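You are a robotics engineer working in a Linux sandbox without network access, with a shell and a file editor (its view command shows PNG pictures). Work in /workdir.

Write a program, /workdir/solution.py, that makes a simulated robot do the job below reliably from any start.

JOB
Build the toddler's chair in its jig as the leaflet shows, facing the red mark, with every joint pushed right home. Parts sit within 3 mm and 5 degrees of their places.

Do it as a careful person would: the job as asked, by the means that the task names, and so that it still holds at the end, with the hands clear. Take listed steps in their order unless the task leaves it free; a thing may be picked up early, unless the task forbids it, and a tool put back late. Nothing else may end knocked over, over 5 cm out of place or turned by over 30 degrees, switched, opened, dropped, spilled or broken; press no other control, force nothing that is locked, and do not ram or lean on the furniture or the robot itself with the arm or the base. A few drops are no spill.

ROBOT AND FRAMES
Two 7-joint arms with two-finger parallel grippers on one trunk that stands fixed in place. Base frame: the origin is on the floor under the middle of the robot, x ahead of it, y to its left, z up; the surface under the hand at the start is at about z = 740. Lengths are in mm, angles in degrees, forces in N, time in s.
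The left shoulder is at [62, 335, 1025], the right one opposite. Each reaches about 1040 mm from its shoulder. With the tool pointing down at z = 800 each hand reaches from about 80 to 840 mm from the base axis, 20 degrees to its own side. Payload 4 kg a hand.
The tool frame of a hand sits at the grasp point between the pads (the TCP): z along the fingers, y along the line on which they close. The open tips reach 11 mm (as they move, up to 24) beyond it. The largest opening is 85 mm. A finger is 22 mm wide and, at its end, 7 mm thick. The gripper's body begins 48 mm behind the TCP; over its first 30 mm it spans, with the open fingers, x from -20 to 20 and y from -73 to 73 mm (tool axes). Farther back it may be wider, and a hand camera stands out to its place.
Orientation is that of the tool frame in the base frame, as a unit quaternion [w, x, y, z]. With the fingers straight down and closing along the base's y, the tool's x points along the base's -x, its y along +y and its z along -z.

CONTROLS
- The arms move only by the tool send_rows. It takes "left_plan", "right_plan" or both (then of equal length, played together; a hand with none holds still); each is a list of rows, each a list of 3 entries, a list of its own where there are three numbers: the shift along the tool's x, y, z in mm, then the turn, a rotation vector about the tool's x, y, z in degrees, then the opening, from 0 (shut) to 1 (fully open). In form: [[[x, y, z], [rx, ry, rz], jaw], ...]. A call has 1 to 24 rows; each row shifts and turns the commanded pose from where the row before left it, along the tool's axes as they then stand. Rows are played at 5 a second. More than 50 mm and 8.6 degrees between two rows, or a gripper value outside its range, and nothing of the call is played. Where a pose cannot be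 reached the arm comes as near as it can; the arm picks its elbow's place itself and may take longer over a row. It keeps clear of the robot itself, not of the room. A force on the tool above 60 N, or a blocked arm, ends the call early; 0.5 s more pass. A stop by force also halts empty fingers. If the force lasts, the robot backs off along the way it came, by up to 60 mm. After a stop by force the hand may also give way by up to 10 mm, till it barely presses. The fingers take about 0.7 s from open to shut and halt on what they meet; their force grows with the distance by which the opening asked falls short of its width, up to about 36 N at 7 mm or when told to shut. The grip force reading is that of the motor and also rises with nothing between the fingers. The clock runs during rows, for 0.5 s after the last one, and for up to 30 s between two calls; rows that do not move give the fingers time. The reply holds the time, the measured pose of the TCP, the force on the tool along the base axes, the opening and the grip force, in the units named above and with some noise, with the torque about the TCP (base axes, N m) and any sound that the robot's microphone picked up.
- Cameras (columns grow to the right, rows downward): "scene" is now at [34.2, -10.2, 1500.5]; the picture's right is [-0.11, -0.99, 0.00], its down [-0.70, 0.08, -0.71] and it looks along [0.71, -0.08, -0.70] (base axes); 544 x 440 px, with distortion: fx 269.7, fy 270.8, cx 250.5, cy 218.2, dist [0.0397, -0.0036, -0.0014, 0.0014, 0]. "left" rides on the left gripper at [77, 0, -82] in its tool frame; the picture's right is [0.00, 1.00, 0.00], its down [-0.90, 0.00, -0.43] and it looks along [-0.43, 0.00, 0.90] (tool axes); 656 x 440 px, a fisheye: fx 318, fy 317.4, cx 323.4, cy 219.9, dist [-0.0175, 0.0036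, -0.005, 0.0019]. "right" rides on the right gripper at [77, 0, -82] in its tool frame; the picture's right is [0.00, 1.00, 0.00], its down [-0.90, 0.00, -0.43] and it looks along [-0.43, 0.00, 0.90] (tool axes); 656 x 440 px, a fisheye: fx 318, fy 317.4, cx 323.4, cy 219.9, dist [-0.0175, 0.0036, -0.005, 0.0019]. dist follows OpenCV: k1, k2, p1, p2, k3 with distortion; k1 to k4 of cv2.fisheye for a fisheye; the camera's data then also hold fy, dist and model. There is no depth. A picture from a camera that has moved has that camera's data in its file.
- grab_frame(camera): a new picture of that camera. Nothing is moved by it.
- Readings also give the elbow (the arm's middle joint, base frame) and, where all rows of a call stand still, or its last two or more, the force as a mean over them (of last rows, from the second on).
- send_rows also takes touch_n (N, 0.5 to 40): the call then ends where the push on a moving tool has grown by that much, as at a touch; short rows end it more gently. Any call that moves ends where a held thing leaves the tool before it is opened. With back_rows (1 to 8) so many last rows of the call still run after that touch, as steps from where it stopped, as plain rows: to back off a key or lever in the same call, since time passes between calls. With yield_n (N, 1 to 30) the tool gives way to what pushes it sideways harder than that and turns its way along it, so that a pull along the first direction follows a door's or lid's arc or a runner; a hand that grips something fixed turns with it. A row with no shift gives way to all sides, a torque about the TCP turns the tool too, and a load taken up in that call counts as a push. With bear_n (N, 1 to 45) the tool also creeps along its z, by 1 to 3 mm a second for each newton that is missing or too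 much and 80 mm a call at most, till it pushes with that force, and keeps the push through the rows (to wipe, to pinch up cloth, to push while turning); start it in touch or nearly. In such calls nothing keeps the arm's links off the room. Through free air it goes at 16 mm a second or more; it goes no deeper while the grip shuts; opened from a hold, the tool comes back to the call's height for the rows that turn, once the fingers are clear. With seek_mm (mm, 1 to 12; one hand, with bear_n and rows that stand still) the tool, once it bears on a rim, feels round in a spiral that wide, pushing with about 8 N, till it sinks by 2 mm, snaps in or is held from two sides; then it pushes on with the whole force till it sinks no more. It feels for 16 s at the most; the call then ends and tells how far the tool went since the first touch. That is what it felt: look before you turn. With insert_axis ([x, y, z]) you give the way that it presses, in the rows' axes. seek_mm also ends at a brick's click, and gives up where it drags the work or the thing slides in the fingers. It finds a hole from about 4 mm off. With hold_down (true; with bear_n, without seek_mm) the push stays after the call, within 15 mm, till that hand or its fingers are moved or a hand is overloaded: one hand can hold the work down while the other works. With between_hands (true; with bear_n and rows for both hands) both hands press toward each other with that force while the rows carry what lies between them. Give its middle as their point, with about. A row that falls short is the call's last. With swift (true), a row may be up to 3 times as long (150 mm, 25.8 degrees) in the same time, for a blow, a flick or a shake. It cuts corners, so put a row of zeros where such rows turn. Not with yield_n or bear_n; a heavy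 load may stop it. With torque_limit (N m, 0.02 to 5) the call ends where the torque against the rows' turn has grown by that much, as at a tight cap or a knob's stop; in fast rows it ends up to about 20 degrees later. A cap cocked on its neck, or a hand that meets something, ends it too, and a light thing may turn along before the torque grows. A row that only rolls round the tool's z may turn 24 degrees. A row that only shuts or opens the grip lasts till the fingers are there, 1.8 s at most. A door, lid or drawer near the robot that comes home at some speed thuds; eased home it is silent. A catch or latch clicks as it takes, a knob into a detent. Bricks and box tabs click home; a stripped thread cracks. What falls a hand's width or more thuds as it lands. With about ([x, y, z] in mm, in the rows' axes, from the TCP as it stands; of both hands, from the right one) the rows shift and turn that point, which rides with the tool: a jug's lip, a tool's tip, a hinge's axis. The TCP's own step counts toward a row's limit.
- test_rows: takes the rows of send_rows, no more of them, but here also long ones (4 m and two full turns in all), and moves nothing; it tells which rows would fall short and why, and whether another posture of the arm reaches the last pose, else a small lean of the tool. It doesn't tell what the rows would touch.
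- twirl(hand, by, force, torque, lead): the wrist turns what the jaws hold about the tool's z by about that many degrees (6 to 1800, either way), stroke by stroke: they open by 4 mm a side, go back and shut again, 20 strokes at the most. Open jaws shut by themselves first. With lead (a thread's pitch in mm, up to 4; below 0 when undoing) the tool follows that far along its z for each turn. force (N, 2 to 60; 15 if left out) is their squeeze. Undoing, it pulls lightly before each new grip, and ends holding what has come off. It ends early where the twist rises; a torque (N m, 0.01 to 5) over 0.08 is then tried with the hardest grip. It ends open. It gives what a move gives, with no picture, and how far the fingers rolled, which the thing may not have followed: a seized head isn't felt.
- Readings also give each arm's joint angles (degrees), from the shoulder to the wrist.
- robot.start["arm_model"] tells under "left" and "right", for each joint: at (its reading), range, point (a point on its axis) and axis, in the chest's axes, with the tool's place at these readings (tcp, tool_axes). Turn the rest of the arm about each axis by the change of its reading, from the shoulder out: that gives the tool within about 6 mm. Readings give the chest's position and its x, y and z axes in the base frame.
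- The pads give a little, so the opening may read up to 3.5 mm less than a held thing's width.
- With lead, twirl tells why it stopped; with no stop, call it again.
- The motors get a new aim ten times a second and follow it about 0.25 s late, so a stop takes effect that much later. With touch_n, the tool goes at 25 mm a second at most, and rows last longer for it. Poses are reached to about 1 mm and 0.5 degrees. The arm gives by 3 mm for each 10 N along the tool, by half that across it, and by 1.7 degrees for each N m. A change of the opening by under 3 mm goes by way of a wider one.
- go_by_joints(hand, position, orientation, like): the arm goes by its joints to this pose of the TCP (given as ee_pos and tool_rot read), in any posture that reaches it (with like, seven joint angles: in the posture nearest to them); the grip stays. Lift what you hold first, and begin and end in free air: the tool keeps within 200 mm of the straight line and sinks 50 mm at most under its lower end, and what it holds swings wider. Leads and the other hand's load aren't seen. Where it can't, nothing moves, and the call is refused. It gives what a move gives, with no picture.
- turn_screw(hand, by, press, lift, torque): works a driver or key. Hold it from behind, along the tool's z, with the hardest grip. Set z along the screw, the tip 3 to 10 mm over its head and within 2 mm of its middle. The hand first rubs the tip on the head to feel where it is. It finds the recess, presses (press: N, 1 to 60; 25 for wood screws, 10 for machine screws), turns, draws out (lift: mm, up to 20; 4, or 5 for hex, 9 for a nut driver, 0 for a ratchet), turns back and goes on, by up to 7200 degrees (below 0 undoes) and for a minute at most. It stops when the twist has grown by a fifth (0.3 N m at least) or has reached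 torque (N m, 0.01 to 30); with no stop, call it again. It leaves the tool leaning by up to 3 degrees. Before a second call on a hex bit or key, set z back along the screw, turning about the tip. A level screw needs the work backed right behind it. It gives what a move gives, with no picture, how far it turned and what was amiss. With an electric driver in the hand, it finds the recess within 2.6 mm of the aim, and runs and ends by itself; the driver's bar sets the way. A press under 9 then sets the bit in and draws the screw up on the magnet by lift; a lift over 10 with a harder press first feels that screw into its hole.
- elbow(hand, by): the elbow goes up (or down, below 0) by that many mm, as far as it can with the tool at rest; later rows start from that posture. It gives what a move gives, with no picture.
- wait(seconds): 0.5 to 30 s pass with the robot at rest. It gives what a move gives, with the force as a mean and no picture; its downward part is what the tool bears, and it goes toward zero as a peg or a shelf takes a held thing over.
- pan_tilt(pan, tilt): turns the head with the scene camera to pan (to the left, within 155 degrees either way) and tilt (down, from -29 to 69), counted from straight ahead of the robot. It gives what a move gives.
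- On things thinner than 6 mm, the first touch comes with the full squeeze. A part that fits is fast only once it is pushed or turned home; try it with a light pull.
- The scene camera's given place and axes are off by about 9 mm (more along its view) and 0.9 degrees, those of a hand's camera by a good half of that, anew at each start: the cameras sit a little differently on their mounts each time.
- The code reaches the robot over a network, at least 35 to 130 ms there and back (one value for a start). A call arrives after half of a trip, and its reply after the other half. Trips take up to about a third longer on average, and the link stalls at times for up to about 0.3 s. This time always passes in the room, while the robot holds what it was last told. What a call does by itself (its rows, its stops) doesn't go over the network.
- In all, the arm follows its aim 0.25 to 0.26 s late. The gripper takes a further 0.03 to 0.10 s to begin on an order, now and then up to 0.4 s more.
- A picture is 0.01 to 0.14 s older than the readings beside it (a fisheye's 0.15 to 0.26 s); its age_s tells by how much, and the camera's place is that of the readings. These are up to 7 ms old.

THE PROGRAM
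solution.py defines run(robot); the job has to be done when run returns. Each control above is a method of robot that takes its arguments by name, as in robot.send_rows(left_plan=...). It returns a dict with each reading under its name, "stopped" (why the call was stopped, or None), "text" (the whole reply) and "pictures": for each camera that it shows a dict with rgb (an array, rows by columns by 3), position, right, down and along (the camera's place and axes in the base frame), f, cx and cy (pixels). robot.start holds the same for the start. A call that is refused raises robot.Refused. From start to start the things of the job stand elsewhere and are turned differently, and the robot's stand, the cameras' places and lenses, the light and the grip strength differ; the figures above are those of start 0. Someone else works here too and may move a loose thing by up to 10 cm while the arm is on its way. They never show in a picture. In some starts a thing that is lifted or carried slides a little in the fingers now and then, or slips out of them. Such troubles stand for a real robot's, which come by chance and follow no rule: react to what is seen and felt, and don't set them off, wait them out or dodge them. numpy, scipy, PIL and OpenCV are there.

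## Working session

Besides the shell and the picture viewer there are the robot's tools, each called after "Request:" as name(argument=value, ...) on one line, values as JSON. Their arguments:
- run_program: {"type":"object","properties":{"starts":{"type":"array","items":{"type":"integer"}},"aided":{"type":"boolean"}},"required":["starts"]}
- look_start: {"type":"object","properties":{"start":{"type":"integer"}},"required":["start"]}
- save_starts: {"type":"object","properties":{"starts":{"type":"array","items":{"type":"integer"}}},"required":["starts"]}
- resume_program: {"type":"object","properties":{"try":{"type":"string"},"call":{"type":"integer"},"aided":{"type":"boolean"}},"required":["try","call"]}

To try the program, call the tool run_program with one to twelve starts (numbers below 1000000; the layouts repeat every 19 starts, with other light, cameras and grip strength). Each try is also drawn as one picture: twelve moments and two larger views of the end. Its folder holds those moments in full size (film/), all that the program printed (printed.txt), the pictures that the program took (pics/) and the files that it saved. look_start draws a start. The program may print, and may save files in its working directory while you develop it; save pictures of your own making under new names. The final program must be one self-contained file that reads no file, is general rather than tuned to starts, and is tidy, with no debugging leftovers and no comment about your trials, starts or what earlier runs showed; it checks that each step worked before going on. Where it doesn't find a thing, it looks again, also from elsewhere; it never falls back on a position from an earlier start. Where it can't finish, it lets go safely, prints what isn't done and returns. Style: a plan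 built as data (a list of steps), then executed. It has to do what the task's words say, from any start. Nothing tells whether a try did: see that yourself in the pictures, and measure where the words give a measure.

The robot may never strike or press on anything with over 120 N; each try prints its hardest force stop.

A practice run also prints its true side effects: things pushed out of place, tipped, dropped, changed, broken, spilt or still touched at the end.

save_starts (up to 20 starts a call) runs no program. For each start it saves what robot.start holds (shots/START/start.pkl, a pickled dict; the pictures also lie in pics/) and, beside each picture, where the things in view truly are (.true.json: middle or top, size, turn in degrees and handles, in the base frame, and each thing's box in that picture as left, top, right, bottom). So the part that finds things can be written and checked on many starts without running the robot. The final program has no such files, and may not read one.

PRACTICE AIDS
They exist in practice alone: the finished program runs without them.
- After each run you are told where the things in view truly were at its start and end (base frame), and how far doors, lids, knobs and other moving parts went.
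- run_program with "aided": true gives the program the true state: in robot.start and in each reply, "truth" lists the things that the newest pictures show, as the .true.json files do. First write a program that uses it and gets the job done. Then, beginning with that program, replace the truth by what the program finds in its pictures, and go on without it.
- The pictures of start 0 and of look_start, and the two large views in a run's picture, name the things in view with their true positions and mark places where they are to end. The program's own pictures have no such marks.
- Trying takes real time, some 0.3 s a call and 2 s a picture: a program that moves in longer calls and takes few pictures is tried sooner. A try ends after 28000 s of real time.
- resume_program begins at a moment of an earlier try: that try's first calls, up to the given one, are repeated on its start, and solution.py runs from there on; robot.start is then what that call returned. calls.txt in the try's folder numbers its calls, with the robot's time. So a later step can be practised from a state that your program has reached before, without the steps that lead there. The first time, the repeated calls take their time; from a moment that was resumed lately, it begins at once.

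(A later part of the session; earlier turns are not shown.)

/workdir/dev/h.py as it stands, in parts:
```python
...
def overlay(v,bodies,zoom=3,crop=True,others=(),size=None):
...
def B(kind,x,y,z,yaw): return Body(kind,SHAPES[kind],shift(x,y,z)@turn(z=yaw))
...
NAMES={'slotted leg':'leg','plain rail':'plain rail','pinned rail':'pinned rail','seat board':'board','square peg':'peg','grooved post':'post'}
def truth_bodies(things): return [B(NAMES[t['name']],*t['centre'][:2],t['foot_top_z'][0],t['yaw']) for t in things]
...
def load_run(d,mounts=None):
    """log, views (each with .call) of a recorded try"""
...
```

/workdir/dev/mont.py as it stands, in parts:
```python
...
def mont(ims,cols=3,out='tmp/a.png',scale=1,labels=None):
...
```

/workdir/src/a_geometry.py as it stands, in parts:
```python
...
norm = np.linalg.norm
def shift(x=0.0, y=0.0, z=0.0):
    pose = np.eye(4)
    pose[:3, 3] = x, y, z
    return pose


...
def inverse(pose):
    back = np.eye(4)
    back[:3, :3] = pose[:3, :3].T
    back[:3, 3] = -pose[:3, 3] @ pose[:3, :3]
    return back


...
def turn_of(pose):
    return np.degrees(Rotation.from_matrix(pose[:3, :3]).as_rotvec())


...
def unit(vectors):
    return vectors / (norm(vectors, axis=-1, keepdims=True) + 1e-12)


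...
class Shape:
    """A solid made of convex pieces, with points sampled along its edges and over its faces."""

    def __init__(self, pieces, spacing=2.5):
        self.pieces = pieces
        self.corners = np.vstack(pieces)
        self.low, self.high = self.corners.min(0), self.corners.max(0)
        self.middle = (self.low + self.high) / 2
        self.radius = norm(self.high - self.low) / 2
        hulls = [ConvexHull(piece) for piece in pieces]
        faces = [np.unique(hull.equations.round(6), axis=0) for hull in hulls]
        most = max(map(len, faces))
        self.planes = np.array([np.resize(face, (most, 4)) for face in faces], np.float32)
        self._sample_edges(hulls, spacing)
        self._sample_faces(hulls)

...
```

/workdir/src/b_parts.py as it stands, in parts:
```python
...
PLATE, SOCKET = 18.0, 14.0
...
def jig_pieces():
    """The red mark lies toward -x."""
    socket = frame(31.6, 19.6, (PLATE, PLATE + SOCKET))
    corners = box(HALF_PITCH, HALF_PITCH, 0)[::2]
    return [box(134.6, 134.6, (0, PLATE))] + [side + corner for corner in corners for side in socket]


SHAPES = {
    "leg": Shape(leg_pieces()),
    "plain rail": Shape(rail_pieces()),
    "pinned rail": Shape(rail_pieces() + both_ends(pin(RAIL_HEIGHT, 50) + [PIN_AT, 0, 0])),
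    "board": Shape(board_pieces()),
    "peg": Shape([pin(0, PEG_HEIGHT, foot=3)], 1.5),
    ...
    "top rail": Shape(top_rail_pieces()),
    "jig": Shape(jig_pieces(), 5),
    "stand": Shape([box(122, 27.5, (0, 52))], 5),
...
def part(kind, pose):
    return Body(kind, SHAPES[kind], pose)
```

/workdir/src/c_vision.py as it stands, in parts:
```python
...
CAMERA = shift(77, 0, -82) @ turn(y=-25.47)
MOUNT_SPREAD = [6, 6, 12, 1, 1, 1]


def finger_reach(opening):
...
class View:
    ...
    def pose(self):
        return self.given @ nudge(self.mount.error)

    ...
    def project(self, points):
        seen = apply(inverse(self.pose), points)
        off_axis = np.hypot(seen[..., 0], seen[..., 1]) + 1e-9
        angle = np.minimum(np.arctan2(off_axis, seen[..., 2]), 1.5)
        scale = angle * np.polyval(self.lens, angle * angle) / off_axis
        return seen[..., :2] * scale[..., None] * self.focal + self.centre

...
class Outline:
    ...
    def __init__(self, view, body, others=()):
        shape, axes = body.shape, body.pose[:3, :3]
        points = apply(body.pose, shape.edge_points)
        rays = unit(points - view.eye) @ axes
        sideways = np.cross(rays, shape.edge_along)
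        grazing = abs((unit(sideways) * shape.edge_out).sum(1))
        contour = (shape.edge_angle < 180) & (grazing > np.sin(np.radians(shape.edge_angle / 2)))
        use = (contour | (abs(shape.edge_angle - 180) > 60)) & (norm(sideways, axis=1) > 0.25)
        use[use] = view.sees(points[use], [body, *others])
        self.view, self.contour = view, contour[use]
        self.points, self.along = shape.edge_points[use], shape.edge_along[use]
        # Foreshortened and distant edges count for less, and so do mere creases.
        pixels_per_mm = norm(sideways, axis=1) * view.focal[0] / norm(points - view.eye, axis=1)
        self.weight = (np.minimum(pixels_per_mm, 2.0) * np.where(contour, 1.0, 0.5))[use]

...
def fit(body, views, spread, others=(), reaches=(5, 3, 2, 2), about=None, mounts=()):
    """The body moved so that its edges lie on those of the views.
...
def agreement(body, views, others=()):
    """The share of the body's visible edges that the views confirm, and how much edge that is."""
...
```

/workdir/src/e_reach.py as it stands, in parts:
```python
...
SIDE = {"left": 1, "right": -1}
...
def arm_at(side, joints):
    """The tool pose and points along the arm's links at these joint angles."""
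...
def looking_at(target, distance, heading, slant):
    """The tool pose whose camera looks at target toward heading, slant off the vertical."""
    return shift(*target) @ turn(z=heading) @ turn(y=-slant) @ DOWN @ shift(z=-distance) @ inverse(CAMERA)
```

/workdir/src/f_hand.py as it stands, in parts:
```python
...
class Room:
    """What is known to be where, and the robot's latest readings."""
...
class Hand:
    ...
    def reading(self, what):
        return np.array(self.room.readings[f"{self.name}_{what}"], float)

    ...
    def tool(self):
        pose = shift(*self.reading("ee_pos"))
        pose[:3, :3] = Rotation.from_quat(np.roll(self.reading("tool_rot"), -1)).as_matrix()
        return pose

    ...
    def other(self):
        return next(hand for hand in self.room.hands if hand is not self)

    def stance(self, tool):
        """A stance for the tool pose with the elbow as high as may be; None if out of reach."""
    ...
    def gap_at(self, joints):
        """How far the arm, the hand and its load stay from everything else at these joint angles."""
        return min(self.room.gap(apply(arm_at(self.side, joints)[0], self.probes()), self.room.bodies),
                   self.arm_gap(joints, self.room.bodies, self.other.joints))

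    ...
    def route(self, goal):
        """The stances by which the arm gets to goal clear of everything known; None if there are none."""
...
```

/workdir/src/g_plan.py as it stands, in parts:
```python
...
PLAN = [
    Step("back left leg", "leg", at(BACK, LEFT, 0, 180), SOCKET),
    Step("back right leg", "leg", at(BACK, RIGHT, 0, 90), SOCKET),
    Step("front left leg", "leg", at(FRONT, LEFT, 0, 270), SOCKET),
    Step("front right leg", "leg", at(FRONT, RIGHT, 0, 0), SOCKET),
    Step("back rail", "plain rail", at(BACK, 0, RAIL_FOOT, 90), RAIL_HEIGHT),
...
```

```bash
cd /workdir; cut -c1-210 runs/013_start16/notes.txt | tail -70; ls runs/013_start16 | head -30
```

```text
[204] held 18.0 [ 0.   0.2  0.5  0.6  0.  -0. ] [0.62, 0.63, 0.63]
[206] in True [ 0.8 -0.1 31.7  0.2 -0.2  0.2] 0.0 [ 0.3 -0.3  1.6]
[210] held 18.0 [-0.1  0.2  0.1  0.8  0.  -0. ] [0.61, 0.61, 0.61]
[212] in True [ 0.6  0.8 -0.9  0.3 -0.   0.1] 0.0 [ 0.  -1.3  0.3]
[218] placed [ 0.7 -1.1 -0.4  0.   0.   0.9] [0.62, 0.67]
[218] == left rail [ 583.4 -247.1  765. ] r s0/0 r0 g0 e0
[222] seen 0.0 [0.75, 246.03]
[231] held 17.9 [-0.1  0.1 -0.2  0.1  0.2 -0.1] [0.61, 0.61, 0.61]
[235] in True [ 0.3 -0.2  0.4  0.2 -0.1 -0.1] 0.0 [-0.9  0.7  1.1]
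[241] placed [-0.1  0.1  0.4  0.2 -0.1 -0.1] [0.76, 0.75]
[241] == right rail [796.4 -86.9 765. ] r s10/0 r10 g0 e0
[245] seen 0.2 [0.75, 280.16]
[250] rolled 17.9 17.9
[254] held 17.9 [-0.   0.1 -0.2 -0.   0.1  0.1] [0.68, 0.68, 0.68]
[256] in True [ 0.6 -0.2 -0.3  0.1  0.1 -0.1] 0.0 [ 0.7  0.4 -0.5]
[262] placed [ 0.4  0.1  0.1  0.2  0.2 -0. ] [0.74, 0.74]
[262] == rear middle board [592.9 314.9 748. ] l s0/0 r0 g0 e0
[266] seen 0.0 [0.77, 330.55]
[275] held 56.2 [ 0.1  0.1 -1.9  0.3 -0.   0. ] [0.65, 0.65, 0.63]
[277] in True [ 0.2  0.4 -1.2  0.1  0.1 -0.2] 0.0 [-0.7 -0.6  0. ]
[283] placed [-0.   0.8 -0.4 -0.3 -0.1 -0.2] [0.78, 0.76]
[283] == front middle board [472.6 314.3 748. ] l s0/0 r0 g1.5 e9
[287] seen 0.0 [0.68, 330.24]
[296] held 56.2 [-0.4  0.1 -1.9  0.1  0.1 -0.2] [0.59, 0.59, 0.59]
[298] in False [-0.2  0.3  8.8  0.3  0.1 -0.2] 9.0 [-0.3  0.  -1.2]
[304] placed [-0.4 -0.3 -0.7 -0.1 -0.  -0.1] [0.79, 0.75]
[307] pushed True 0 [0.2 0.  0.5]
[308] == back board [392.  309.3 748. ] l s0/0 r0 g0 e13
[313] seen 0.0 [0.67, 330.08]
[322] held 56.1 [-0.2 -0.1 -2.6 -0.6  0.  -0.4] [0.64, 0.63, 0.63]
[324] in False [-0.2 -0.  12.4  0.1  0.   0.1] 13.0 [ 0.8 -0.5 -1.4]
[330] placed [-0.4 -0.7 -0.8  0.2  0.1  0.4] [0.76, 0.72]
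[333] pushed True 0 [0.9 0.7 0.6]
[334] == front board [674.3 316.5 748. ] l s0/0 r0 g1.5 e9
[339] seen 0.0 [0.78, 330.42]
[348] held 56.0 [ 0.1  0.1 -2.1  0.1 -0.   0.1] [0.67, 0.67, 0.68]
[350] in False [ 0.4  0.   9.7 -0.1  0.   0.2] 9.0 [-0.2  0.9 -2.2]
[356] placed [-0.1  0.  -2.2 -1.1  0.1  0. ] [0.79, 0.78]
[359] pushed True 0 [-0.5 -0.1  0.6]
[360] == left peg [ 566.8 -426.8  793. ] r s0/0 r0 g3 e14
[364] seen 1.6 [0.69, 49.83]
[373] held 12.1 [-0.7  0.  -0.7  0.2  0.6  0. ] [0.66, 0.7, 0.7]
[374] aside [-0.5 -1.3  0. ]
[377] in False [-0.  -0.9 14.1  0.2  0.2  0. ] 13.6 [-0.5  0.7  0.4]
[383] placed [ 6.8  1.6 18.1  0.9 -2.2 -1.1] [0.34, 0.58]
[383] TROUBLE left peg: go_by_joints was refused: it found no way there; nothing moved None
[383] == left peg [ 621.8 -425.5  793. ] r s0/0 r0 g3 e14
[387] seen 0.4 [0.64, 61.83]
[396] held 12.2 [ 0.1  2.3 -6.  -1.9 -0.2  0. ] [0.65, 0.8, 0.57]
[397] aside [0.7 0.2 0. ]
[398] in True [ 1.3  0.6 52.7 -0.1 -0.1  0.2] 5.5 [-0.7 -0.2  1.2]
[402] held 12.2 [ 0.2  0.1  0.4  0.1 -0.1  0. ] [0.81, 0.83, 0.62]
[403] aside [0.9 0.2 0. ]
[404] in True [ 0.7  0.4 53.3 -0.1 -0.2  0.2] 5.5 [-0.5  0.   1.4]
[408] held 12.2 [ 0.  -0.   0.  -0.  -0.1  0. ] [0.82, 0.83, 0.59]
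[409] aside [1.  0.6 0. ]
[410] in True [ 1.7  0.9 53.2 -0.1 -0.3  0.2] 5.5 [-0.4  0.2  1.5]
[414] held 12.2 [-0.1 -0.   0.  -0.   0.   0. ] [0.82, 0.83, 0.51]
[415] aside [1.1 0.7 0. ]
[416] in True [ 1.5  2.  53.4 -0.1 -0.2  0.2] 5.5 [0.  0.2 0.8]
[420] held 12.2 [-0. -0. -0. -0.  0.  0.] [0.82, 0.83, 0.83]
[421] aside [1.  0.2 0. ]
[422] in True [ 1.3  0.2 53.1 -0.2 -0.2  0.2] 5.5 [-0.2  0.1  1.2]
[426] held 12.2 [-0.   0.1 -0.   0.1  0.   0. ] [0.82, 0.83, 0.52]
[429] aside [1.1 0.2 0. ]
[430] in True [ 0.9  0.2 53.2  0.1 -0.3  0.2] 5.5 [ 0.  -0.1  0.1]
[431] TROUBLE left peg: the peg does not go into its place None
[431] TROUBLE left peg: no hand can bring a peg to its place None
[431] TROUBLE left peg: no hand can bring a peg to its place None
[431] TROUBLE left peg: no hand can bring a peg to its place None
calls.txt
film
film.png
log.pkl
notes.pkl
notes.txt
pics
printed.txt
solution.py
```

View /workdir/runs/013_start16/film.png

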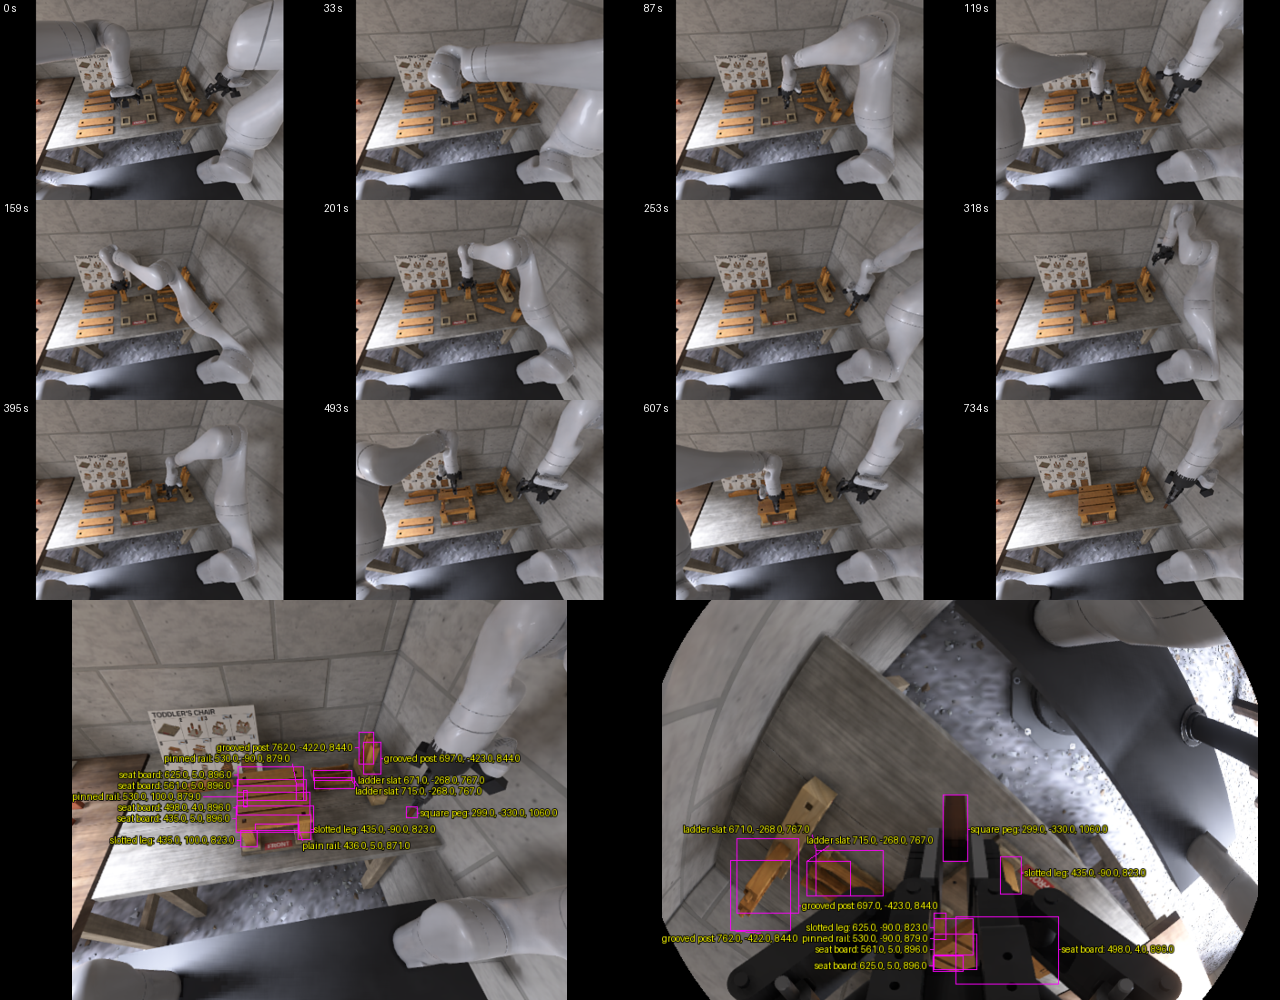

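```bash
cd /workdir; cut -c1-190 runs/013_start3/notes.txt
```

```text
[48] survey 17 23 [629.8   5.2 739.5] [array([-0.9, -4.2, -2.2, -0.2, -0.1, -0.2]), array([ 3. ,  1.7,  8.4,  0. ,  0.2, -0.2])] 0.67
[48] == back left leg [453.9 -16.1 805. ] l s7/7 r0 g0 e0
[51] seen 0.3 [0.67, 222.02]
[61] held 37.9 [ 0.1 -0.1 -0.7  0.2 -0.3  0. ] [0.58, 0.64, 0.64]
[63] in True [ 0.6 -0.6 -0.5 -0.   0.   0.1] 0.0 [-0.9 -0.9  0. ]
[69] placed [-0.5 -0.2 -1.2 -0.1  0.  -0.7] [0.63, 0.67]
[69] == back right leg [ 738.8 -331.3  805. ] r s8/7 r0 g0 e0
[73] seen 0.7 [0.75, 215.61]
[79] TROUBLE back right leg: the leg slipped out of the right hand None
[92] FOUND leg [ 770.  -222.5  763.3] [  45.8 -133.2 -111. ] lean 88 [0.71, 630.57]
[92] == back right leg [ 473.7 -285.8  805. ] r s8/7 r0 g0 e0
[95] seen 0.1 [0.69, 219.34]
[104] held 38.1 [-0.5 -0.4 -1.2 -0.2 -0.4  0.1] [0.59, 0.67, 0.67]
[106] in True [-0.3 -0.1 -0.8  0.   0.  -0.2] 0.0 [ 0.5 -0.7 -0.2]
[112] placed [-0.1  0.2 -2.1  0.2 -0.4 -0.4] [0.68, 0.69]
[112] == front left leg [ 493.  -186.5  805. ] r s0/0 r0 g0 e0
[115] seen 0.3 [0.69, 255.0]
[124] held 37.9 [-1.2 -0.1 -1.3 -0.1 -0.2 -0.1] [0.62, 0.75, 0.75]
[128] in True [-0.6 -0.4 -0.6  0.1 -0.1  0. ] 0.0 [-0.1 -0.5  0.7]
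[134] placed [-0.5 -0.5 -1.2 -0.1 -0.2  0.1] [0.74, 0.73]
[134] == table [ 770.  -222.5  763.3] r s23/68 r-10 g3 e0
[138] seen 0.0 [0.76, 298.14]
[143] rolled 38.0 38.0
[147] held 38.0 [ 0.3 -0.4 -1.1 -2.2 -0.4  0. ] [0.33, 0.71, 0.71]
[149] in True [-0.2 -0.  -1.  -0.2 -0.2 -0. ] 0.0 [ 0.3 -0.5 -0.3]
[155] placed [ 0.2 -0.5 -1.1 -0.3 -0.3 -0.1] [0.77, 0.77]
[155] == front right leg [ 519.8 -234.8  805. ] r s0/0 r0 g0 e0
[161] seen 0.2 [0.68, 255.32]
[170] held 38.0 [-0.9 -0.2 -0.5  0.1  0.4 -0. ] [0.7, 0.77, 0.77]
[172] in True [ 0.2  0.   0.1 -0.1  0.1 -0.2] 0.0 [-1.  -0.2  0.5]
[178] placed [ 0.1 -0.1 -1.   0.5  0.2 -0.2] [0.74, 0.74]
[178] == back rail [ 584.9 -266.8  757. ] r s23/23 r0 g0 e0
[182] seen 0.1 [0.81, 194.72]
[187] TROUBLE back rail: the plain rail slipped out of the right hand None
[200] FOUND plain rail [ 587.3 -268.2  757.4] [  3.  -2. -42.] lean 0 [0.77, 587.18]
[200] == back rail [ 587.3 -268.2  757.4] r s22/23 r0 g0 e0
[203] seen 0.1 [0.81, 192.32]
[209] TROUBLE back rail: the plain rail slipped out of the right hand None
[222] FOUND plain rail [ 589.5 -267.9  757.5] [   2.9    2.2 -187.8] lean 1 [0.77, 586.87]
[222] == back rail [ 589.5 -267.9  757.5] r s23/23 r0 g0 e0
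[225] seen 0.1 [0.82, 192.41]
[234] held 18.0 [-0.3  1.8 -1.9  0.  -0.1  0. ] [0.51, 0.6, 0.57]
[238] in True [-0.5  1.2 22.6 -0.2 -0.2  0.1] 0.0 [0.  1.1 1.1]
[242] held 18.0 [-0.  -2.8 -0.9 -8.6  0.   0.2] [0.33, 0.43, 0.53]
[244] in False [ 0.4  1.8 -8.1 -0.5 -0.3 -0.1] 0.0 [-1.1  2.5  6.1]
[250] placed [-0.8  3.2 -4.3 -0.  -0.   0.4] [0.41, 0.41]
[254] placed [ 0.8  2.6 -2.5  0.1  0.  -0.9] [0.3, 0.28]
[257] placed [-0.1  2.4 -7.2 -3.  -1.6  0.8] [0.38, 0.45]
[257] == back rail [724.2   8.5 863.3] l s26/22 r0 g0 e0
[261] seen 0.5 [0.6, 230.74]
[269] held 17.9 [-0.1  2.4 -8.8 -9.2  0.  -0.1] [0.45, 0.6, 0.66]
[269] TROUBLE back rail: the plain rail has slid too far in the fingers None
[273] held 17.9 [-0.1  0.1  0.2  0.3  0.  -0. ] [0.72, 0.74, 0.74]
[275] in True [ 2.5 -2.1 -4.  -0.8 -0.1 -0.3] 0.0 [-0.3  0.5 -0.4]
[277] == back rail [ 549.8 -274.8  757. ] r s22/23 r0 g0 e0
[282] seen 0.3 [0.84, 188.31]
[288] TROUBLE back rail: the plain rail slipped out of the right hand None
[301] FOUND plain rail [ 570.4 -277.8  757.3] [  17.6    0.6 -187.3] lean 0 [0.78, 559.73]
[301] == back rail [ 570.4 -277.8  757.3] r s22/23 r0 g0 e0
[304] seen 0.1 [0.81, 193.01]
[313] held 18.0 [-0.2  0.1 -1.2  0.  -0.2  0.1] [0.58, 0.64, 0.64]
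[315] in False [ 0.3  0.9 -6.9 -0.5 -0.4  0.1] 0.0 [-0.8  1.6  6.7]
[321] placed [-0.3 -1.5 -8.7 -2.   1.1 -0.5] [0.44, 0.52]
[324] placed [-0.4  1.8 -2.5  0.2 -0.   0.5] [0.3, 0.34]
[327] placed [-0.2  1.4 -3.  -0.2 -0.7  0.8] [0.38, 0.41]
[327] == back rail [724.3   6.7 867.5] l s23/22 r0 g0 e0
[332] seen 0.8 [0.53, 232.41]
[340] held 18.0 [ -0.2   0.4 -13.7 -12.1   0.    0.1] [0.45, 0.69, 0.71]
[340] TROUBLE back rail: the plain rail has slid too far in the fingers None
```

```bash
cd /workdir; export OMP_NUM_THREADS=1; cat > tmp/q.py <<'E'
exec(open('dev/h.py').read())
L,V,M=load_run('runs/013_start3')
N=pickle.load(open('runs/013_start3/notes.pkl','rb'))
st=N[-1][1]['state']
M['right'].error=np.array(st['mounts'][0]);M['left'].error=np.array(st['mounts'][1])
for i in list(range(76,80))+list(range(184,188))+list(range(206,210))+list(range(228,246)):
    n,kw,r=L[i]
    if 'time_s' in r: print(i,n,round(r['time_s'],1),r['right_ee_pos'],r['right_ft_force'],r['right_torque'],r['right_opening'],r['right_gripper_force'],(r['stopped'] or '')[:90], r.get('heard'))
ims=[]
for v in V:
    if v.call in (225,234,242,250):
        ims.append(v.rgb)
        print(v.call,[(t['name'],t['centre'],t.get('yaw')) for t in v.truth if t['centre'][2]>800 or t['name']=='plain rail'])
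mont(ims,2)
E
python tmp/q.py; cat dev/mont.py
```

```text
76 send_rows 194.8 [738.4, -330.7, 850.6] [0.2, 0.2, -0.8] [-0.02, 0.0, 0.03] 52.5 0.0  None
77 send_rows 196.2 [738.4, -330.8, 851.1] [-0.8, 0.5, 0.5] [-0.02, 0.08, -0.03] 38.0 39.5  None
78 send_rows 198.6 [738.3, -330.8, 893.9] [0.1, -0.4, -0.2] [0.0, 0.03, -0.02] 38.0 39.6  None
79 go_by_joints 201.7 [723.5, -89.2, 920.4] [0.8, -0.4, -0.4] [0.02, 0.0, -0.03] 0.0 26.7 stopped (right hand): the held thing left the tool; the commanded pose is now the measured None
184 go_by_joints 399.1 [582.2, -272.3, 813.1] [0.4, -0.7, 0.3] [0.1, -0.01, 0.02] 31.8 0.1  None
185 send_rows 401.5 [582.8, -272.7, 771.2] [1.0, -0.2, 0.3] [0.0, -0.01, 0.0] 31.8 0.0  None
186 send_rows 402.9 [582.8, -272.7, 771.2] [-0.4, 0.4, 0.6] [0.06, -0.02, -0.05] 17.9 39.4  None
187 send_rows 405.2 [582.3, -272.3, 813.6] [0.2, -0.3, 1.0] [-0.03, 0.05, 0.01] 0.2 33.0  None
206 send_rows 449.1 [585.0, -274.6, 771.6] [0.1, -0.1, -0.7] [-0.04, -0.02, -0.03] 31.9 0.1  None
207 send_rows 450.5 [585.1, -274.7, 771.5] [1.1, 0.5, 0.2] [-0.05, 0.03, 0.05] 18.1 39.4  None
208 send_rows 452.9 [585.2, -274.2, 814.1] [0.8, 0.0, -1.3] [-0.01, -0.01, -0.02] 18.1 39.6  None
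209 go_by_joints 455.0 [584.5, -276.1, 959.4] [-0.1, 0.0, 0.0] [0.03, 0.0, -0.02] 0.0 32.1 stopped (right hand): the held thing left the tool; the commanded pose is now the measured None
228 send_rows 496.1 [586.9, -273.8, 771.3] [0.3, 0.2, -0.1] [-0.01, 0.02, 0.03] 31.8 0.1  None
229 send_rows 497.5 [586.9, -273.8, 771.4] [0.5, -0.5, 0.9] [0.03, -0.03, -0.01] 18.0 39.5  None
230 send_rows 499.9 [588.4, -274.0, 814.5] [-0.3, -0.9, -0.8] [-0.01, -0.02, -0.02] 18.0 39.8  None
231 go_by_joints 501.7 [588.0, -275.6, 960.1] [0.4, 0.2, -0.6] [0.0, 0.02, 0.0] 18.0 39.9  None
232 go_by_joints 505.7 [724.3, -0.7, 955.1] [-0.9, 0.1, -1.0] [0.01, -0.02, 0.0] 18.0 40.1  None
233 wait 506.8 [724.4, -0.8, 954.6] [0.4, -0.1, -0.9] [0.02, -0.01, -0.02] 18.0 39.5  None
235 go_by_joints 508.4 [725.6, -2.8, 927.1] [0.5, 0.5, -0.4] [-0.04, 0.05, 0.0] 18.0 39.9  None
236 send_rows 509.1 [724.4, -2.8, 924.9] [-0.2, 0.0, -0.7] [0.04, 0.0, -0.02] 18.0 39.2  None
237 send_rows 509.9 [725.1, -2.4, 926.7] [-0.2, 0.0, -0.9] [0.01, 0.01, -0.03] 18.0 39.8  None
238 send_rows 512.2 [724.6, -1.3, 909.0] [0.0, 1.1, 1.1] [-0.05, 0.06, 0.04] 18.0 40.0 stopped in row 8 (right hand): the force on the tool changed by as much as was asked; the  None
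239 send_rows 513.6 [724.7, -3.3, 926.9] [0.4, -0.1, -0.7] [0.06, 0.01, 0.0] 18.0 39.6  None
240 go_by_joints 514.8 [724.4, -0.4, 954.9] [0.4, -0.1, -0.7] [0.01, 0.04, 0.03] 18.0 39.6  None
241 wait 515.9 [724.6, -0.6, 954.9] [0.1, -0.8, -1.1] [0.01, -0.01, 0.0] 18.0 40.0  None
243 go_by_joints 517.9 [724.8, -4.6, 926.6] [0.3, -0.6, -0.6] [0.01, 0.0, -0.03] 18.0 39.9  None
244 send_rows 521.3 [725.5, -2.9, 878.1] [-1.1, 2.5, 6.1] [-0.37, 0.04, -0.02] 18.0 39.7  None
245 send_rows 522.9 [725.5, -3.0, 877.8] [-0.3, -0.5, 0.1] [0.02, 0.01, -0.01] 24.2 0.0  None
225 [('slotted leg', [725.0, 100.0, 823.0], 180.0), ('slotted leg', [535.0, 100.0, 823.0], -90.0), ('slotted leg', [535.0, -90.0, 823.0], 0.0), ('slotted leg', [725.0, -90.0, 823.0], 90.0), ('plain rail', [589.0, -268.0, 757.0], -109.0), ('plain rail', [487.0, -414.0, 757.0], -83.0), ('grooved post', [725.0, -430.0, 844.0], -90.0), ('grooved post', [790.0, -430.0, 844.0], 90.0)]
234 [('slotted leg', [725.0, 100.0, 823.0], 180.0), ('slotted leg', [535.0, 100.0, 823.0], -90.0), ('slotted leg', [535.0, -90.0, 823.0], 0.0), ('slotted leg', [725.0, -90.0, 823.0], 90.0), ('plain rail', [725.0, 5.0, 940.0], -90.0), ('plain rail', [487.0, -414.0, 757.0], -83.0), ('grooved post', [725.0, -430.0, 844.0], -90.0), ('grooved post', [790.0, -430.0, 844.0], 90.0)]
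242 [('slotted leg', [535.0, 100.0, 823.0], -90.0), ('slotted leg', [535.0, -90.0, 823.0], 0.0), ('slotted leg', [725.0, -90.0, 823.0], 90.0), ('plain rail', [725.0, 6.0, 941.0], -90.0), ('plain rail', [487.0, -414.0, 757.0], -83.0), ('grooved post', [725.0, -430.0, 844.0], -90.0), ('grooved post', [790.0, -430.0, 844.0], 90.0)]
250 [('slotted leg', [535.0, 100.0, 823.0], -90.0), ('slotted leg', [535.0, -90.0, 823.0], 0.0), ('slotted leg', [725.0, -85.0, 824.0], 90.0), ('plain rail', [725.0, 14.0, 858.0], -90.0), ('plain rail', [487.0, -414.0, 757.0], -83.0), ('grooved post', [725.0, -430.0, 844.0], -90.0), ('grooved post', [790.0, -430.0, 844.0], 90.0)]
import sys,pickle,numpy as np,cv2
def pics(path):
    return [p for n,kw,r in pickle.load(open(path,'rb'))[1:] for c,p in r['pictures'].items()]
def mont(ims,cols=3,out='tmp/a.png',scale=1,labels=None):
    ims=[cv2.resize(np.ascontiguousarray(i),None,fx=scale,fy=scale,interpolation=cv2.INTER_AREA if scale<1 else cv2.INTER_CUBIC) for i in ims]
    h=max(i.shape[0] for i in ims);w=max(i.shape[1] for i in ims)
    W=np.zeros((h*((len(ims)+cols-1)//cols),w*cols,3),np.uint8)
    for k,i in enumerate(ims):
        if i.ndim==2: i=np.dstack([i]*3)
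        y,x=h*(k//cols),w*(k%cols); W[y:y+i.shape[0],x:x+i.shape[1]]=i
        cv2.putText(W,str(labels[k] if labels is not None else k),(x+3,y+16),0,0.55,(255,255,0),1,cv2.LINE_AA)
    cv2.imwrite(out,W[...,::-1])
```

View /workdir/tmp/a.png

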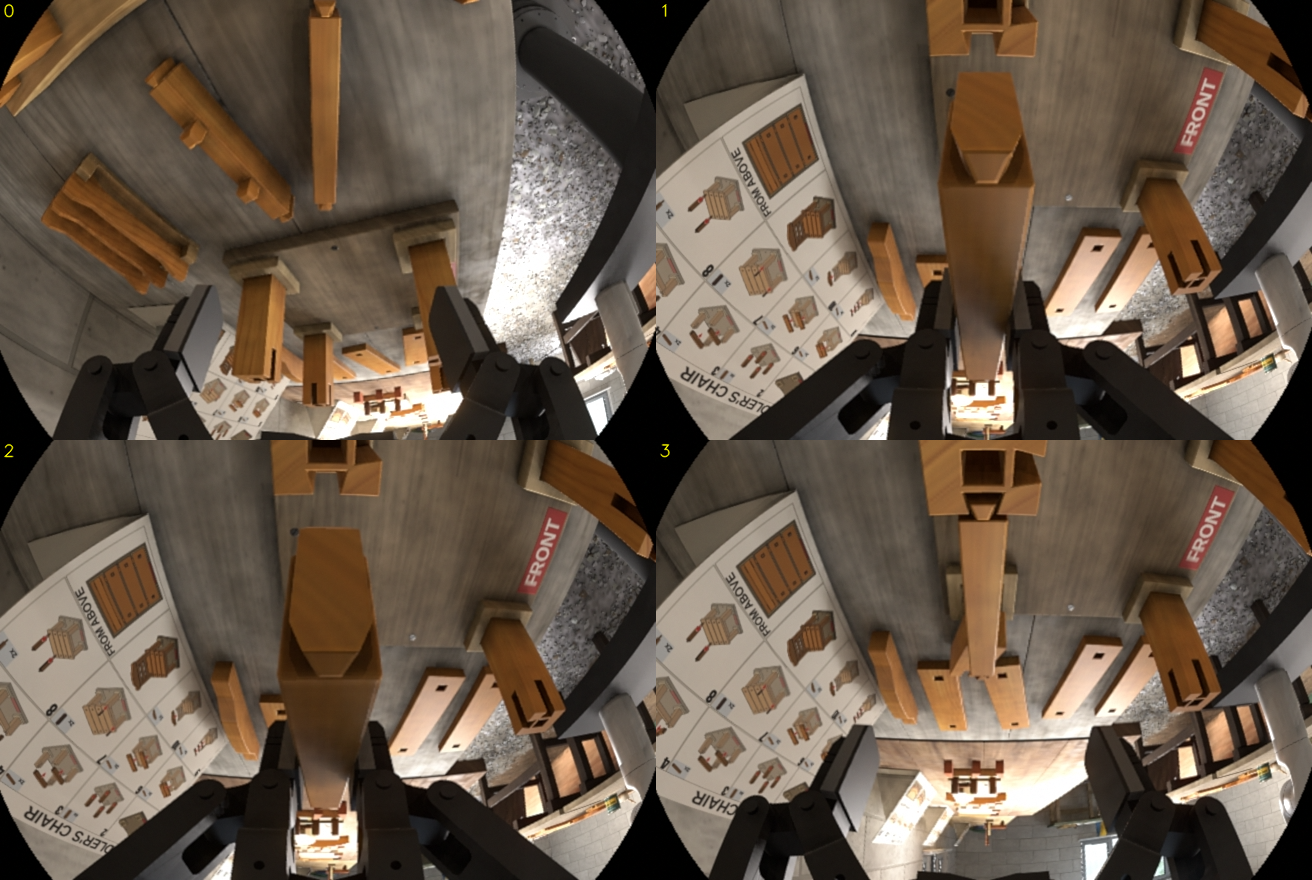

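```bash
cd /workdir; export OMP_NUM_THREADS=1; sed -n 380,388p runs/013_start16/calls.txt | cut -c1-300; cat > tmp/q.py <<'E'
exec(open('dev/h.py').read())
L,V,M=load_run('runs/013_start3')
N=pickle.load(open('runs/013_start3/notes.pkl','rb'))
st=N[-1][1]['state']
M['right'].error=np.array(st['mounts'][0]);M['left'].error=np.array(st['mounts'][1])
ims=[]
for v in V:
    if v.call in (234,313):
        t=[t for t in v.truth if t['name']=='plain rail' and t['centre'][2]>900][0]; print(t)
        b=truth_bodies([t])[0]
        print(agreement(b,[v]))
        im=overlay(v,[b],4,crop=False)[200:900,1000:1600]; ims.append(im)
mont(ims,2)
E
python tmp/q.py
```

```text
380 662.4 s go_by_joints
381 664.0 s send_rows
382 665.1 s wait
383 665.1 s grab_frame
384 673.8 s go_by_joints
385 675.2 s go_by_joints
386 676.3 s wait
387 676.4 s grab_frame
388 678.0 s send_rows
{'name': 'plain rail', 'centre': [725.0, 5.0, 940.0], 'size': [170.0, 18.0, 34.0], 'yaw': -90.0, 'tilt': 0, 'foot_top_z': [923.0, 957.0]}
(np.float64(0.21978863111179095), np.float64(270.61196591452267))
{'name': 'plain rail', 'centre': [725.0, 5.0, 940.0], 'size': [170.0, 18.0, 34.0], 'yaw': -90.0, 'tilt': 0, 'foot_top_z': [923.0, 957.0]}
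(np.float64(0.3886385621750639), np.float64(272.80678172716523))
```

View /workdir/tmp/a.png

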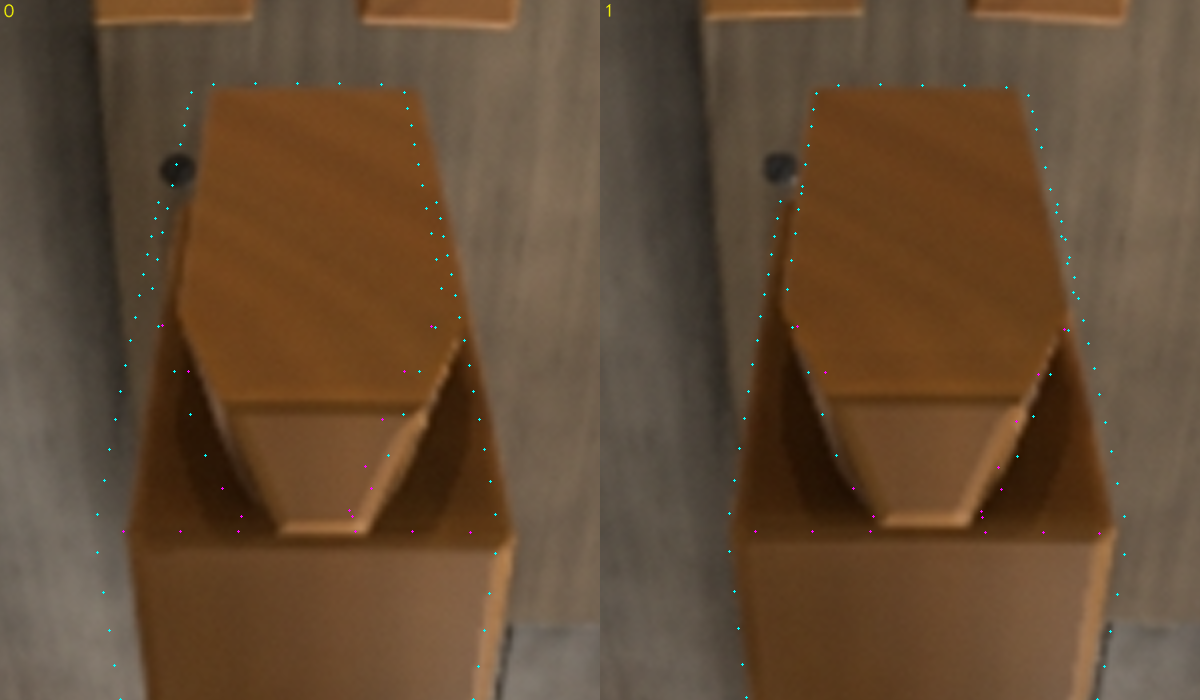

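```bash
cd /workdir; export OMP_NUM_THREADS=1; python - <<'E'
s=open('src/c_vision.py').read()
s=s.replace("""        self.points, self.along = shape.edge_points[use], shape.edge_along[use]
""","""        # Outer edges are rounded, so they show a little inside the shape.
        outward = np.where(contour[:, None], unit(sideways) * np.sign(grazing)[:, None], shape.edge_out)
        inset = (shape.edge_angle < 180)[:, None] * (outward - shape.edge_out / np.maximum(half_sine, 0.5)[:, None])
        self.points, self.along = (shape.edge_points + ROUNDING.get(body.kind, 0) * inset)[use], shape.edge_along[use]
""")
s=s.replace("""        grazing = abs((unit(sideways) * shape.edge_out).sum(1))
        contour = (shape.edge_angle < 180) & (grazing > np.sin(np.radians(shape.edge_angle / 2)))
""","""        grazing, half_sine = (unit(sideways) * shape.edge_out).sum(1), np.sin(np.radians(shape.edge_angle / 2))
        contour = (shape.edge_angle < 180) & (abs(grazing) > half_sine)
""")
s=s.replace("MOUNT_SPREAD = [6, 6, 12, 1, 1, 1]\n","MOUNT_SPREAD = [6, 6, 12, 1, 1, 1]\nROUNDING = {}\n")
open('src/c_vision.py','w').write(s)
E
cat > tmp/q.py <<'E'
exec(open('dev/h.py').read())
import collections
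C=[]
for d in ('runs/013_start3','runs/013_start16','runs/012_start18','runs/011_start18'):
    L,V,M=load_run(d)
    N=pickle.load(open(d+'/notes.pkl','rb'))
    st=[k for c,k in N if 'state' in k][-1]['state']
    M['right'].error=np.array(st['mounts'][0]);M['left'].error=np.array(st['mounts'][1])
    for v in V:
        if v.reading[v.hand+'_gripper_force']>20 and v.truth:
            T=[t for t in v.truth if t['name'] in NAMES and norm(np.array(t['centre'])-v.tool[:3,3])<70 and t['tilt']<2]
            if T: C.append((v,truth_bodies(T[:1])[0],d[-2:]+v.hand[0]))
print(len(C))
for r in (0,1,1.5,2,2.5,3):
    for k in SHAPES: ROUNDING[k]=r
    R=collections.defaultdict(list)
    for v,b,d in C:
        ab=shift(*b.middle); ab[:3,:3]=v.tool[:3,:3]
        f=fit(b,[v],[3,1,3,0.3,0.5,0.3],about=ab,reaches=(8,5,3,2,2,2))
        R[b.kind,d].append(np.r_[(f.middle-b.middle)@v.tool[:3,:3],agreement(f,[v])[0]])
    print(r,' | '.join(f"{k[0][:3]}{k[1]} {np.mean(x,0)[[0,2]].round(1)} {np.mean(x,0)[3]:.2f}" for k,x in sorted(R.items())))
E
python tmp/q.py
```

```text
Traceback (most recent call last):
  File "/workdir/tmp/q.py", line 7, in <module>
    st=[k for c,k in N if 'state' in k][-1]['state']
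       ~~~~~~~~~~~~~~~~~~~~~~~~~~~~~~~~^^^^
IndexError: list index out of range
```

```bash
cd /workdir; export OMP_NUM_THREADS=1; sed -i "s/,'runs\/012_start18','runs\/011_start18'//" tmp/q.py; python tmp/q.py
```

```text
24
0 boa16l [0.3 1.7] 0.64 | leg16r [-1.1  0.8] 0.72 | legt3l [-0.5  0.8] 0.65 | legt3r [-0.5  0.9] 0.73 | peg16r [-1.4  3. ] 0.72 | pin16r [-0.6  0.6] 0.64 | pla16r [-0.8  1. ] 0.62 | plat3r [-1.2  1.8] 0.61
1 boa16l [0.2 1. ] 0.64 | leg16r [-0.4 -0.2] 0.68 | legt3l [ 0.3 -0.1] 0.63 | legt3r [ 0.2 -0. ] 0.67 | peg16r [-1.   2.2] 0.72 | pin16r [-0.5  0.1] 0.68 | pla16r [-0.5 -0.1] 0.59 | plat3r [-0.3  0.6] 0.56
1.5 boa16l [0.1 0.4] 0.63 | leg16r [-0.1 -0.7] 0.64 | legt3l [ 0.7 -0.5] 0.62 | legt3r [ 0.5 -0.5] 0.63 | peg16r [-0.8  1.9] 0.71 | pin16r [-0.5 -0.1] 0.67 | pla16r [-0.5 -0.5] 0.57 | plat3r [-0.5  0.4] 0.59
2 boa16l [0.  0.1] 0.62 | leg16r [ 0.3 -1.2] 0.60 | legt3l [ 1. -1.] 0.60 | legt3r [ 0.9 -0.9] 0.60 | peg16r [-0.6  1.6] 0.71 | pin16r [-0.4 -0.2] 0.67 | pla16r [-0.6 -0.1] 0.58 | plat3r [-0.2 -0. ] 0.60
2.5 boa16l [ 0.1 -0.1] 0.62 | leg16r [ 0.7 -1.8] 0.58 | legt3l [ 1.4 -1.6] 0.57 | legt3r [ 1.3 -1.4] 0.58 | peg16r [-0.4  1.1] 0.73 | pin16r [-0.4 -0.3] 0.66 | pla16r [-0.5 -0.6] 0.57 | plat3r [-0.2 -0.4] 0.59
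3 boa16l [ 0.2 -0.5] 0.61 | leg16r [ 1.1 -2.3] 0.56 | legt3l [ 1.8 -2. ] 0.55 | legt3r [ 1.8 -1.9] 0.55 | peg16r [-0.2  0.9] 0.72 | pin16r [-0.4 -0.6] 0.65 | pla16r [-0.4 -1. ] 0.57 | plat3r [-0.3 -1.2] 0.58
```

```bash
cd /workdir; export OMP_NUM_THREADS=1; python - <<'E'
s=open('src/c_vision.py').read()
s=s.replace("ROUNDING = {}\n","").replace("ROUNDING.get(body.kind, 0) * inset","shape.rounding * inset")
open('src/c_vision.py','w').write(s)
s=open('src/a_geometry.py').read()
s=s.replace("""    def __init__(self, pieces, spacing=2.5):
        self.pieces = pieces
""","""    def __init__(self, pieces, spacing=2.5, rounding=1.2):
        self.pieces, self.rounding = pieces, rounding
""")
open('src/a_geometry.py','w').write(s)
s=open('src/b_parts.py').read()
s=s.replace("Shape(jig_pieces(), 5)","Shape(jig_pieces(), 5, rounding=0)")
open('src/b_parts.py','w').write(s)
E
cat >> dev/h.py <<'E'
def load(d):
    L,V,M=load_run(d); N=[(c,k['state']) for c,k in pickle.load(open(d+'/notes.pkl','rb')) if 'state' in k]
    M['right'].error=np.array(N[-1][1]['mounts'][0]);M['left'].error=np.array(N[-1][1]['mounts'][1])
    return L,{v.call:v for v in V},N
NAMES.update({'ladder slat':'slat','top rail':'top rail'})
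E
cat > tmp/q.py <<'E'
exec(open('dev/h.py').read())
L,V,N=load('runs/013_start16')
ims=[]
for c in (364,373,383,396):
    v=V[c]
    T=[t for t in v.truth if t['name']=='square peg']; print(c,T,v.tool[:3,3])
    bs=truth_bodies(T)
    if c==383: bs=[B('peg',435,100,854,0)]
    b=min(bs,key=lambda b:norm(b.middle-v.tool[:3,3]))
    p=(v.project(b.middle)*5).astype(int)
    ims.append(overlay(v,[b],5,crop=False)[max(p[1]-350,0):p[1]+350,p[0]-200:p[0]+200])
mont(ims,4)
E
python tmp/q.py
```

```text
364 [{'name': 'square peg', 'centre': [567.0, -427.0, 793.0], 'size': [12.0, 12.0, 54.0], 'yaw': -89.0, 'tilt': 0, 'foot_top_z': [766.0, 820.0]}, {'name': 'square peg', 'centre': [622.0, -425.0, 793.0], 'size': [12.0, 12.0, 54.0], 'yaw': -89.0, 'tilt': 0, 'foot_top_z': [766.0, 820.0]}] [ 566.2 -426.8  915.4]
373 [{'name': 'square peg', 'centre': [434.0, 100.0, 966.0], 'size': [12.0, 12.0, 54.0], 'yaw': 0.0, 'tilt': 1, 'foot_top_z': [939.0, 993.0]}, {'name': 'square peg', 'centre': [622.0, -425.0, 793.0], 'size': [12.0, 12.0, 54.0], 'yaw': -89.0, 'tilt': 0, 'foot_top_z': [766.0, 820.0]}] [ 434.6  100.2 1008. ]
383 [{'name': 'square peg', 'centre': [435.0, 100.0, 881.0], 'size': [12.0, 12.0, 54.0], 'yaw': 0.0, 'tilt': 0, 'foot_top_z': [854.0, 908.0]}, {'name': 'square peg', 'centre': [622.0, -425.0, 793.0], 'size': [12.0, 12.0, 54.0], 'yaw': -89.0, 'tilt': 0, 'foot_top_z': [766.0, 820.0]}] [ 434.3  100.1 1007.6]
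396 [{'name': 'square peg', 'centre': [435.0, 100.0, 881.0], 'size': [12.0, 12.0, 54.0], 'yaw': 0.0, 'tilt': 0, 'foot_top_z': [854.0, 908.0]}, {'name': 'square peg', 'centre': [435.0, 100.0, 965.0], 'size': [12.0, 12.0, 54.0], 'yaw': -1.0, 'tilt': 1, 'foot_top_z': [938.0, 992.0]}] [ 434.6   99.9 1007.2]
```

View /workdir/tmp/a.png

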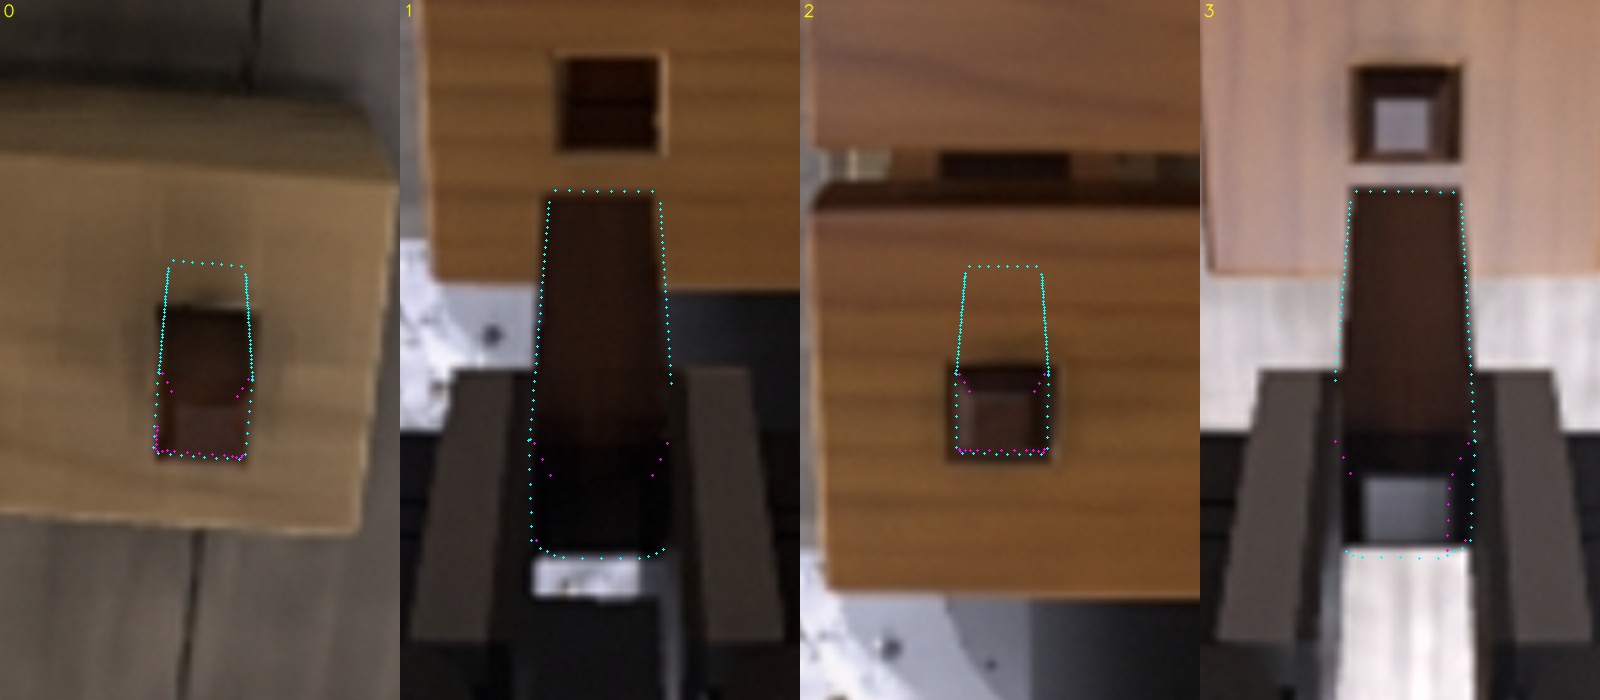

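```bash
cd /workdir; export OMP_NUM_THREADS=1; cat >> dev/h.py <<'E'
def room_at(L,N,call):
    class R: pass
    r=R(); r.start=[x[2] for x in L[:call+1] if 'time_s' in x[2]][-1]; room=Room(r)
    st=[s for c,s in N if c<=call][-1]
    room.bodies=[part(k,np.array(p)) for k,p,l in st['bodies']]; room.loose=[b for b,x in zip(room.bodies,st['bodies']) if x[2] is True]; room.jig=room.bodies[0]
    for h,m in zip(room.hands,st['mounts']): h.mount.error=np.array(m)
    return room,[replace(s,place=room.jig.pose@shift(z=PLATE)@s.place) for s in PLAN]
def note(*a,**k): print(*a)
def off(a, b): return np.r_[a[:3, 3] - b[:3, 3], b[:3,:3] @ turn_of(inverse(b) @ a)]
E
cat > tmp/q.py <<'E'
exec(open('dev/h.py').read())
L,V,N=load('runs/013_start16')
room,steps=room_at(L,N,382); hand=room.hands[0]
x,y,z,slant=435,100,777,-30
for inward, distance, more in itertools.product((0, 50, 100), (380, 450, 320, 520), (0, -15, -30)):
    s=hand.stance(looking_at([x, y - np.sign(y) * inward, z], distance, 180, slant + more))
    if s and hand.gap_at(s.joints)>15 and hand.route(s):
        print(hand.joints,[r.joints for r in hand.route(s)],arm_at(-1,s.joints)[1][[7,15,23]],s.tool[:3,3],hand.gap_at(s.joints)); break
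print(hand.other.joints, arm_at(1,hand.other.joints)[1][[7,15,23]])
# all wrist places ever reached
W=[]
for d in glob.glob('runs/*/log.pkl'):
    for n,kw,r in pickle.load(open(d,'rb')):
        if n=='go_by_joints':
            h=kw['hand']; W.append(arm_at(SIDE[h],np.array(r[h+'_joint angles']))[1][15]*[1,SIDE[h],1])
W=np.array(W); print(W[np.argsort(np.hypot(W[:,0],W[:,1]))[:6]])
E
python tmp/q.py
```

```text
[ 48.5  37.9  -0.8  59.4   0.5  82.7 -49.2] [array([ -59.65,  -33.68, -144.27,  104.74,   45.75,   56.28, -119.02])] [[ -57.91 -128.62 1374.97]
 [  13.93  100.   1171.61]
 [ 115.92  100.   1101.44]] [268.91 100.   996.17] 40.0
[ -19.6   -9.9    0.6  104.9    0.    85.1 -130. ] [[  -8.16  305.73 1439.33]
 [ 285.72  413.75 1411.94]
 [ 285.6   413.47 1288.14]]
[[  69.86  178.07 1317.81]
 [ 271.7    -7.46 1324.75]
 [ 100.91  266.55 1317.06]
 [ 102.55  269.66 1316.92]
 [ 303.32   -4.26 1165.08]
 [ 303.57   -6.17 1164.76]]
```

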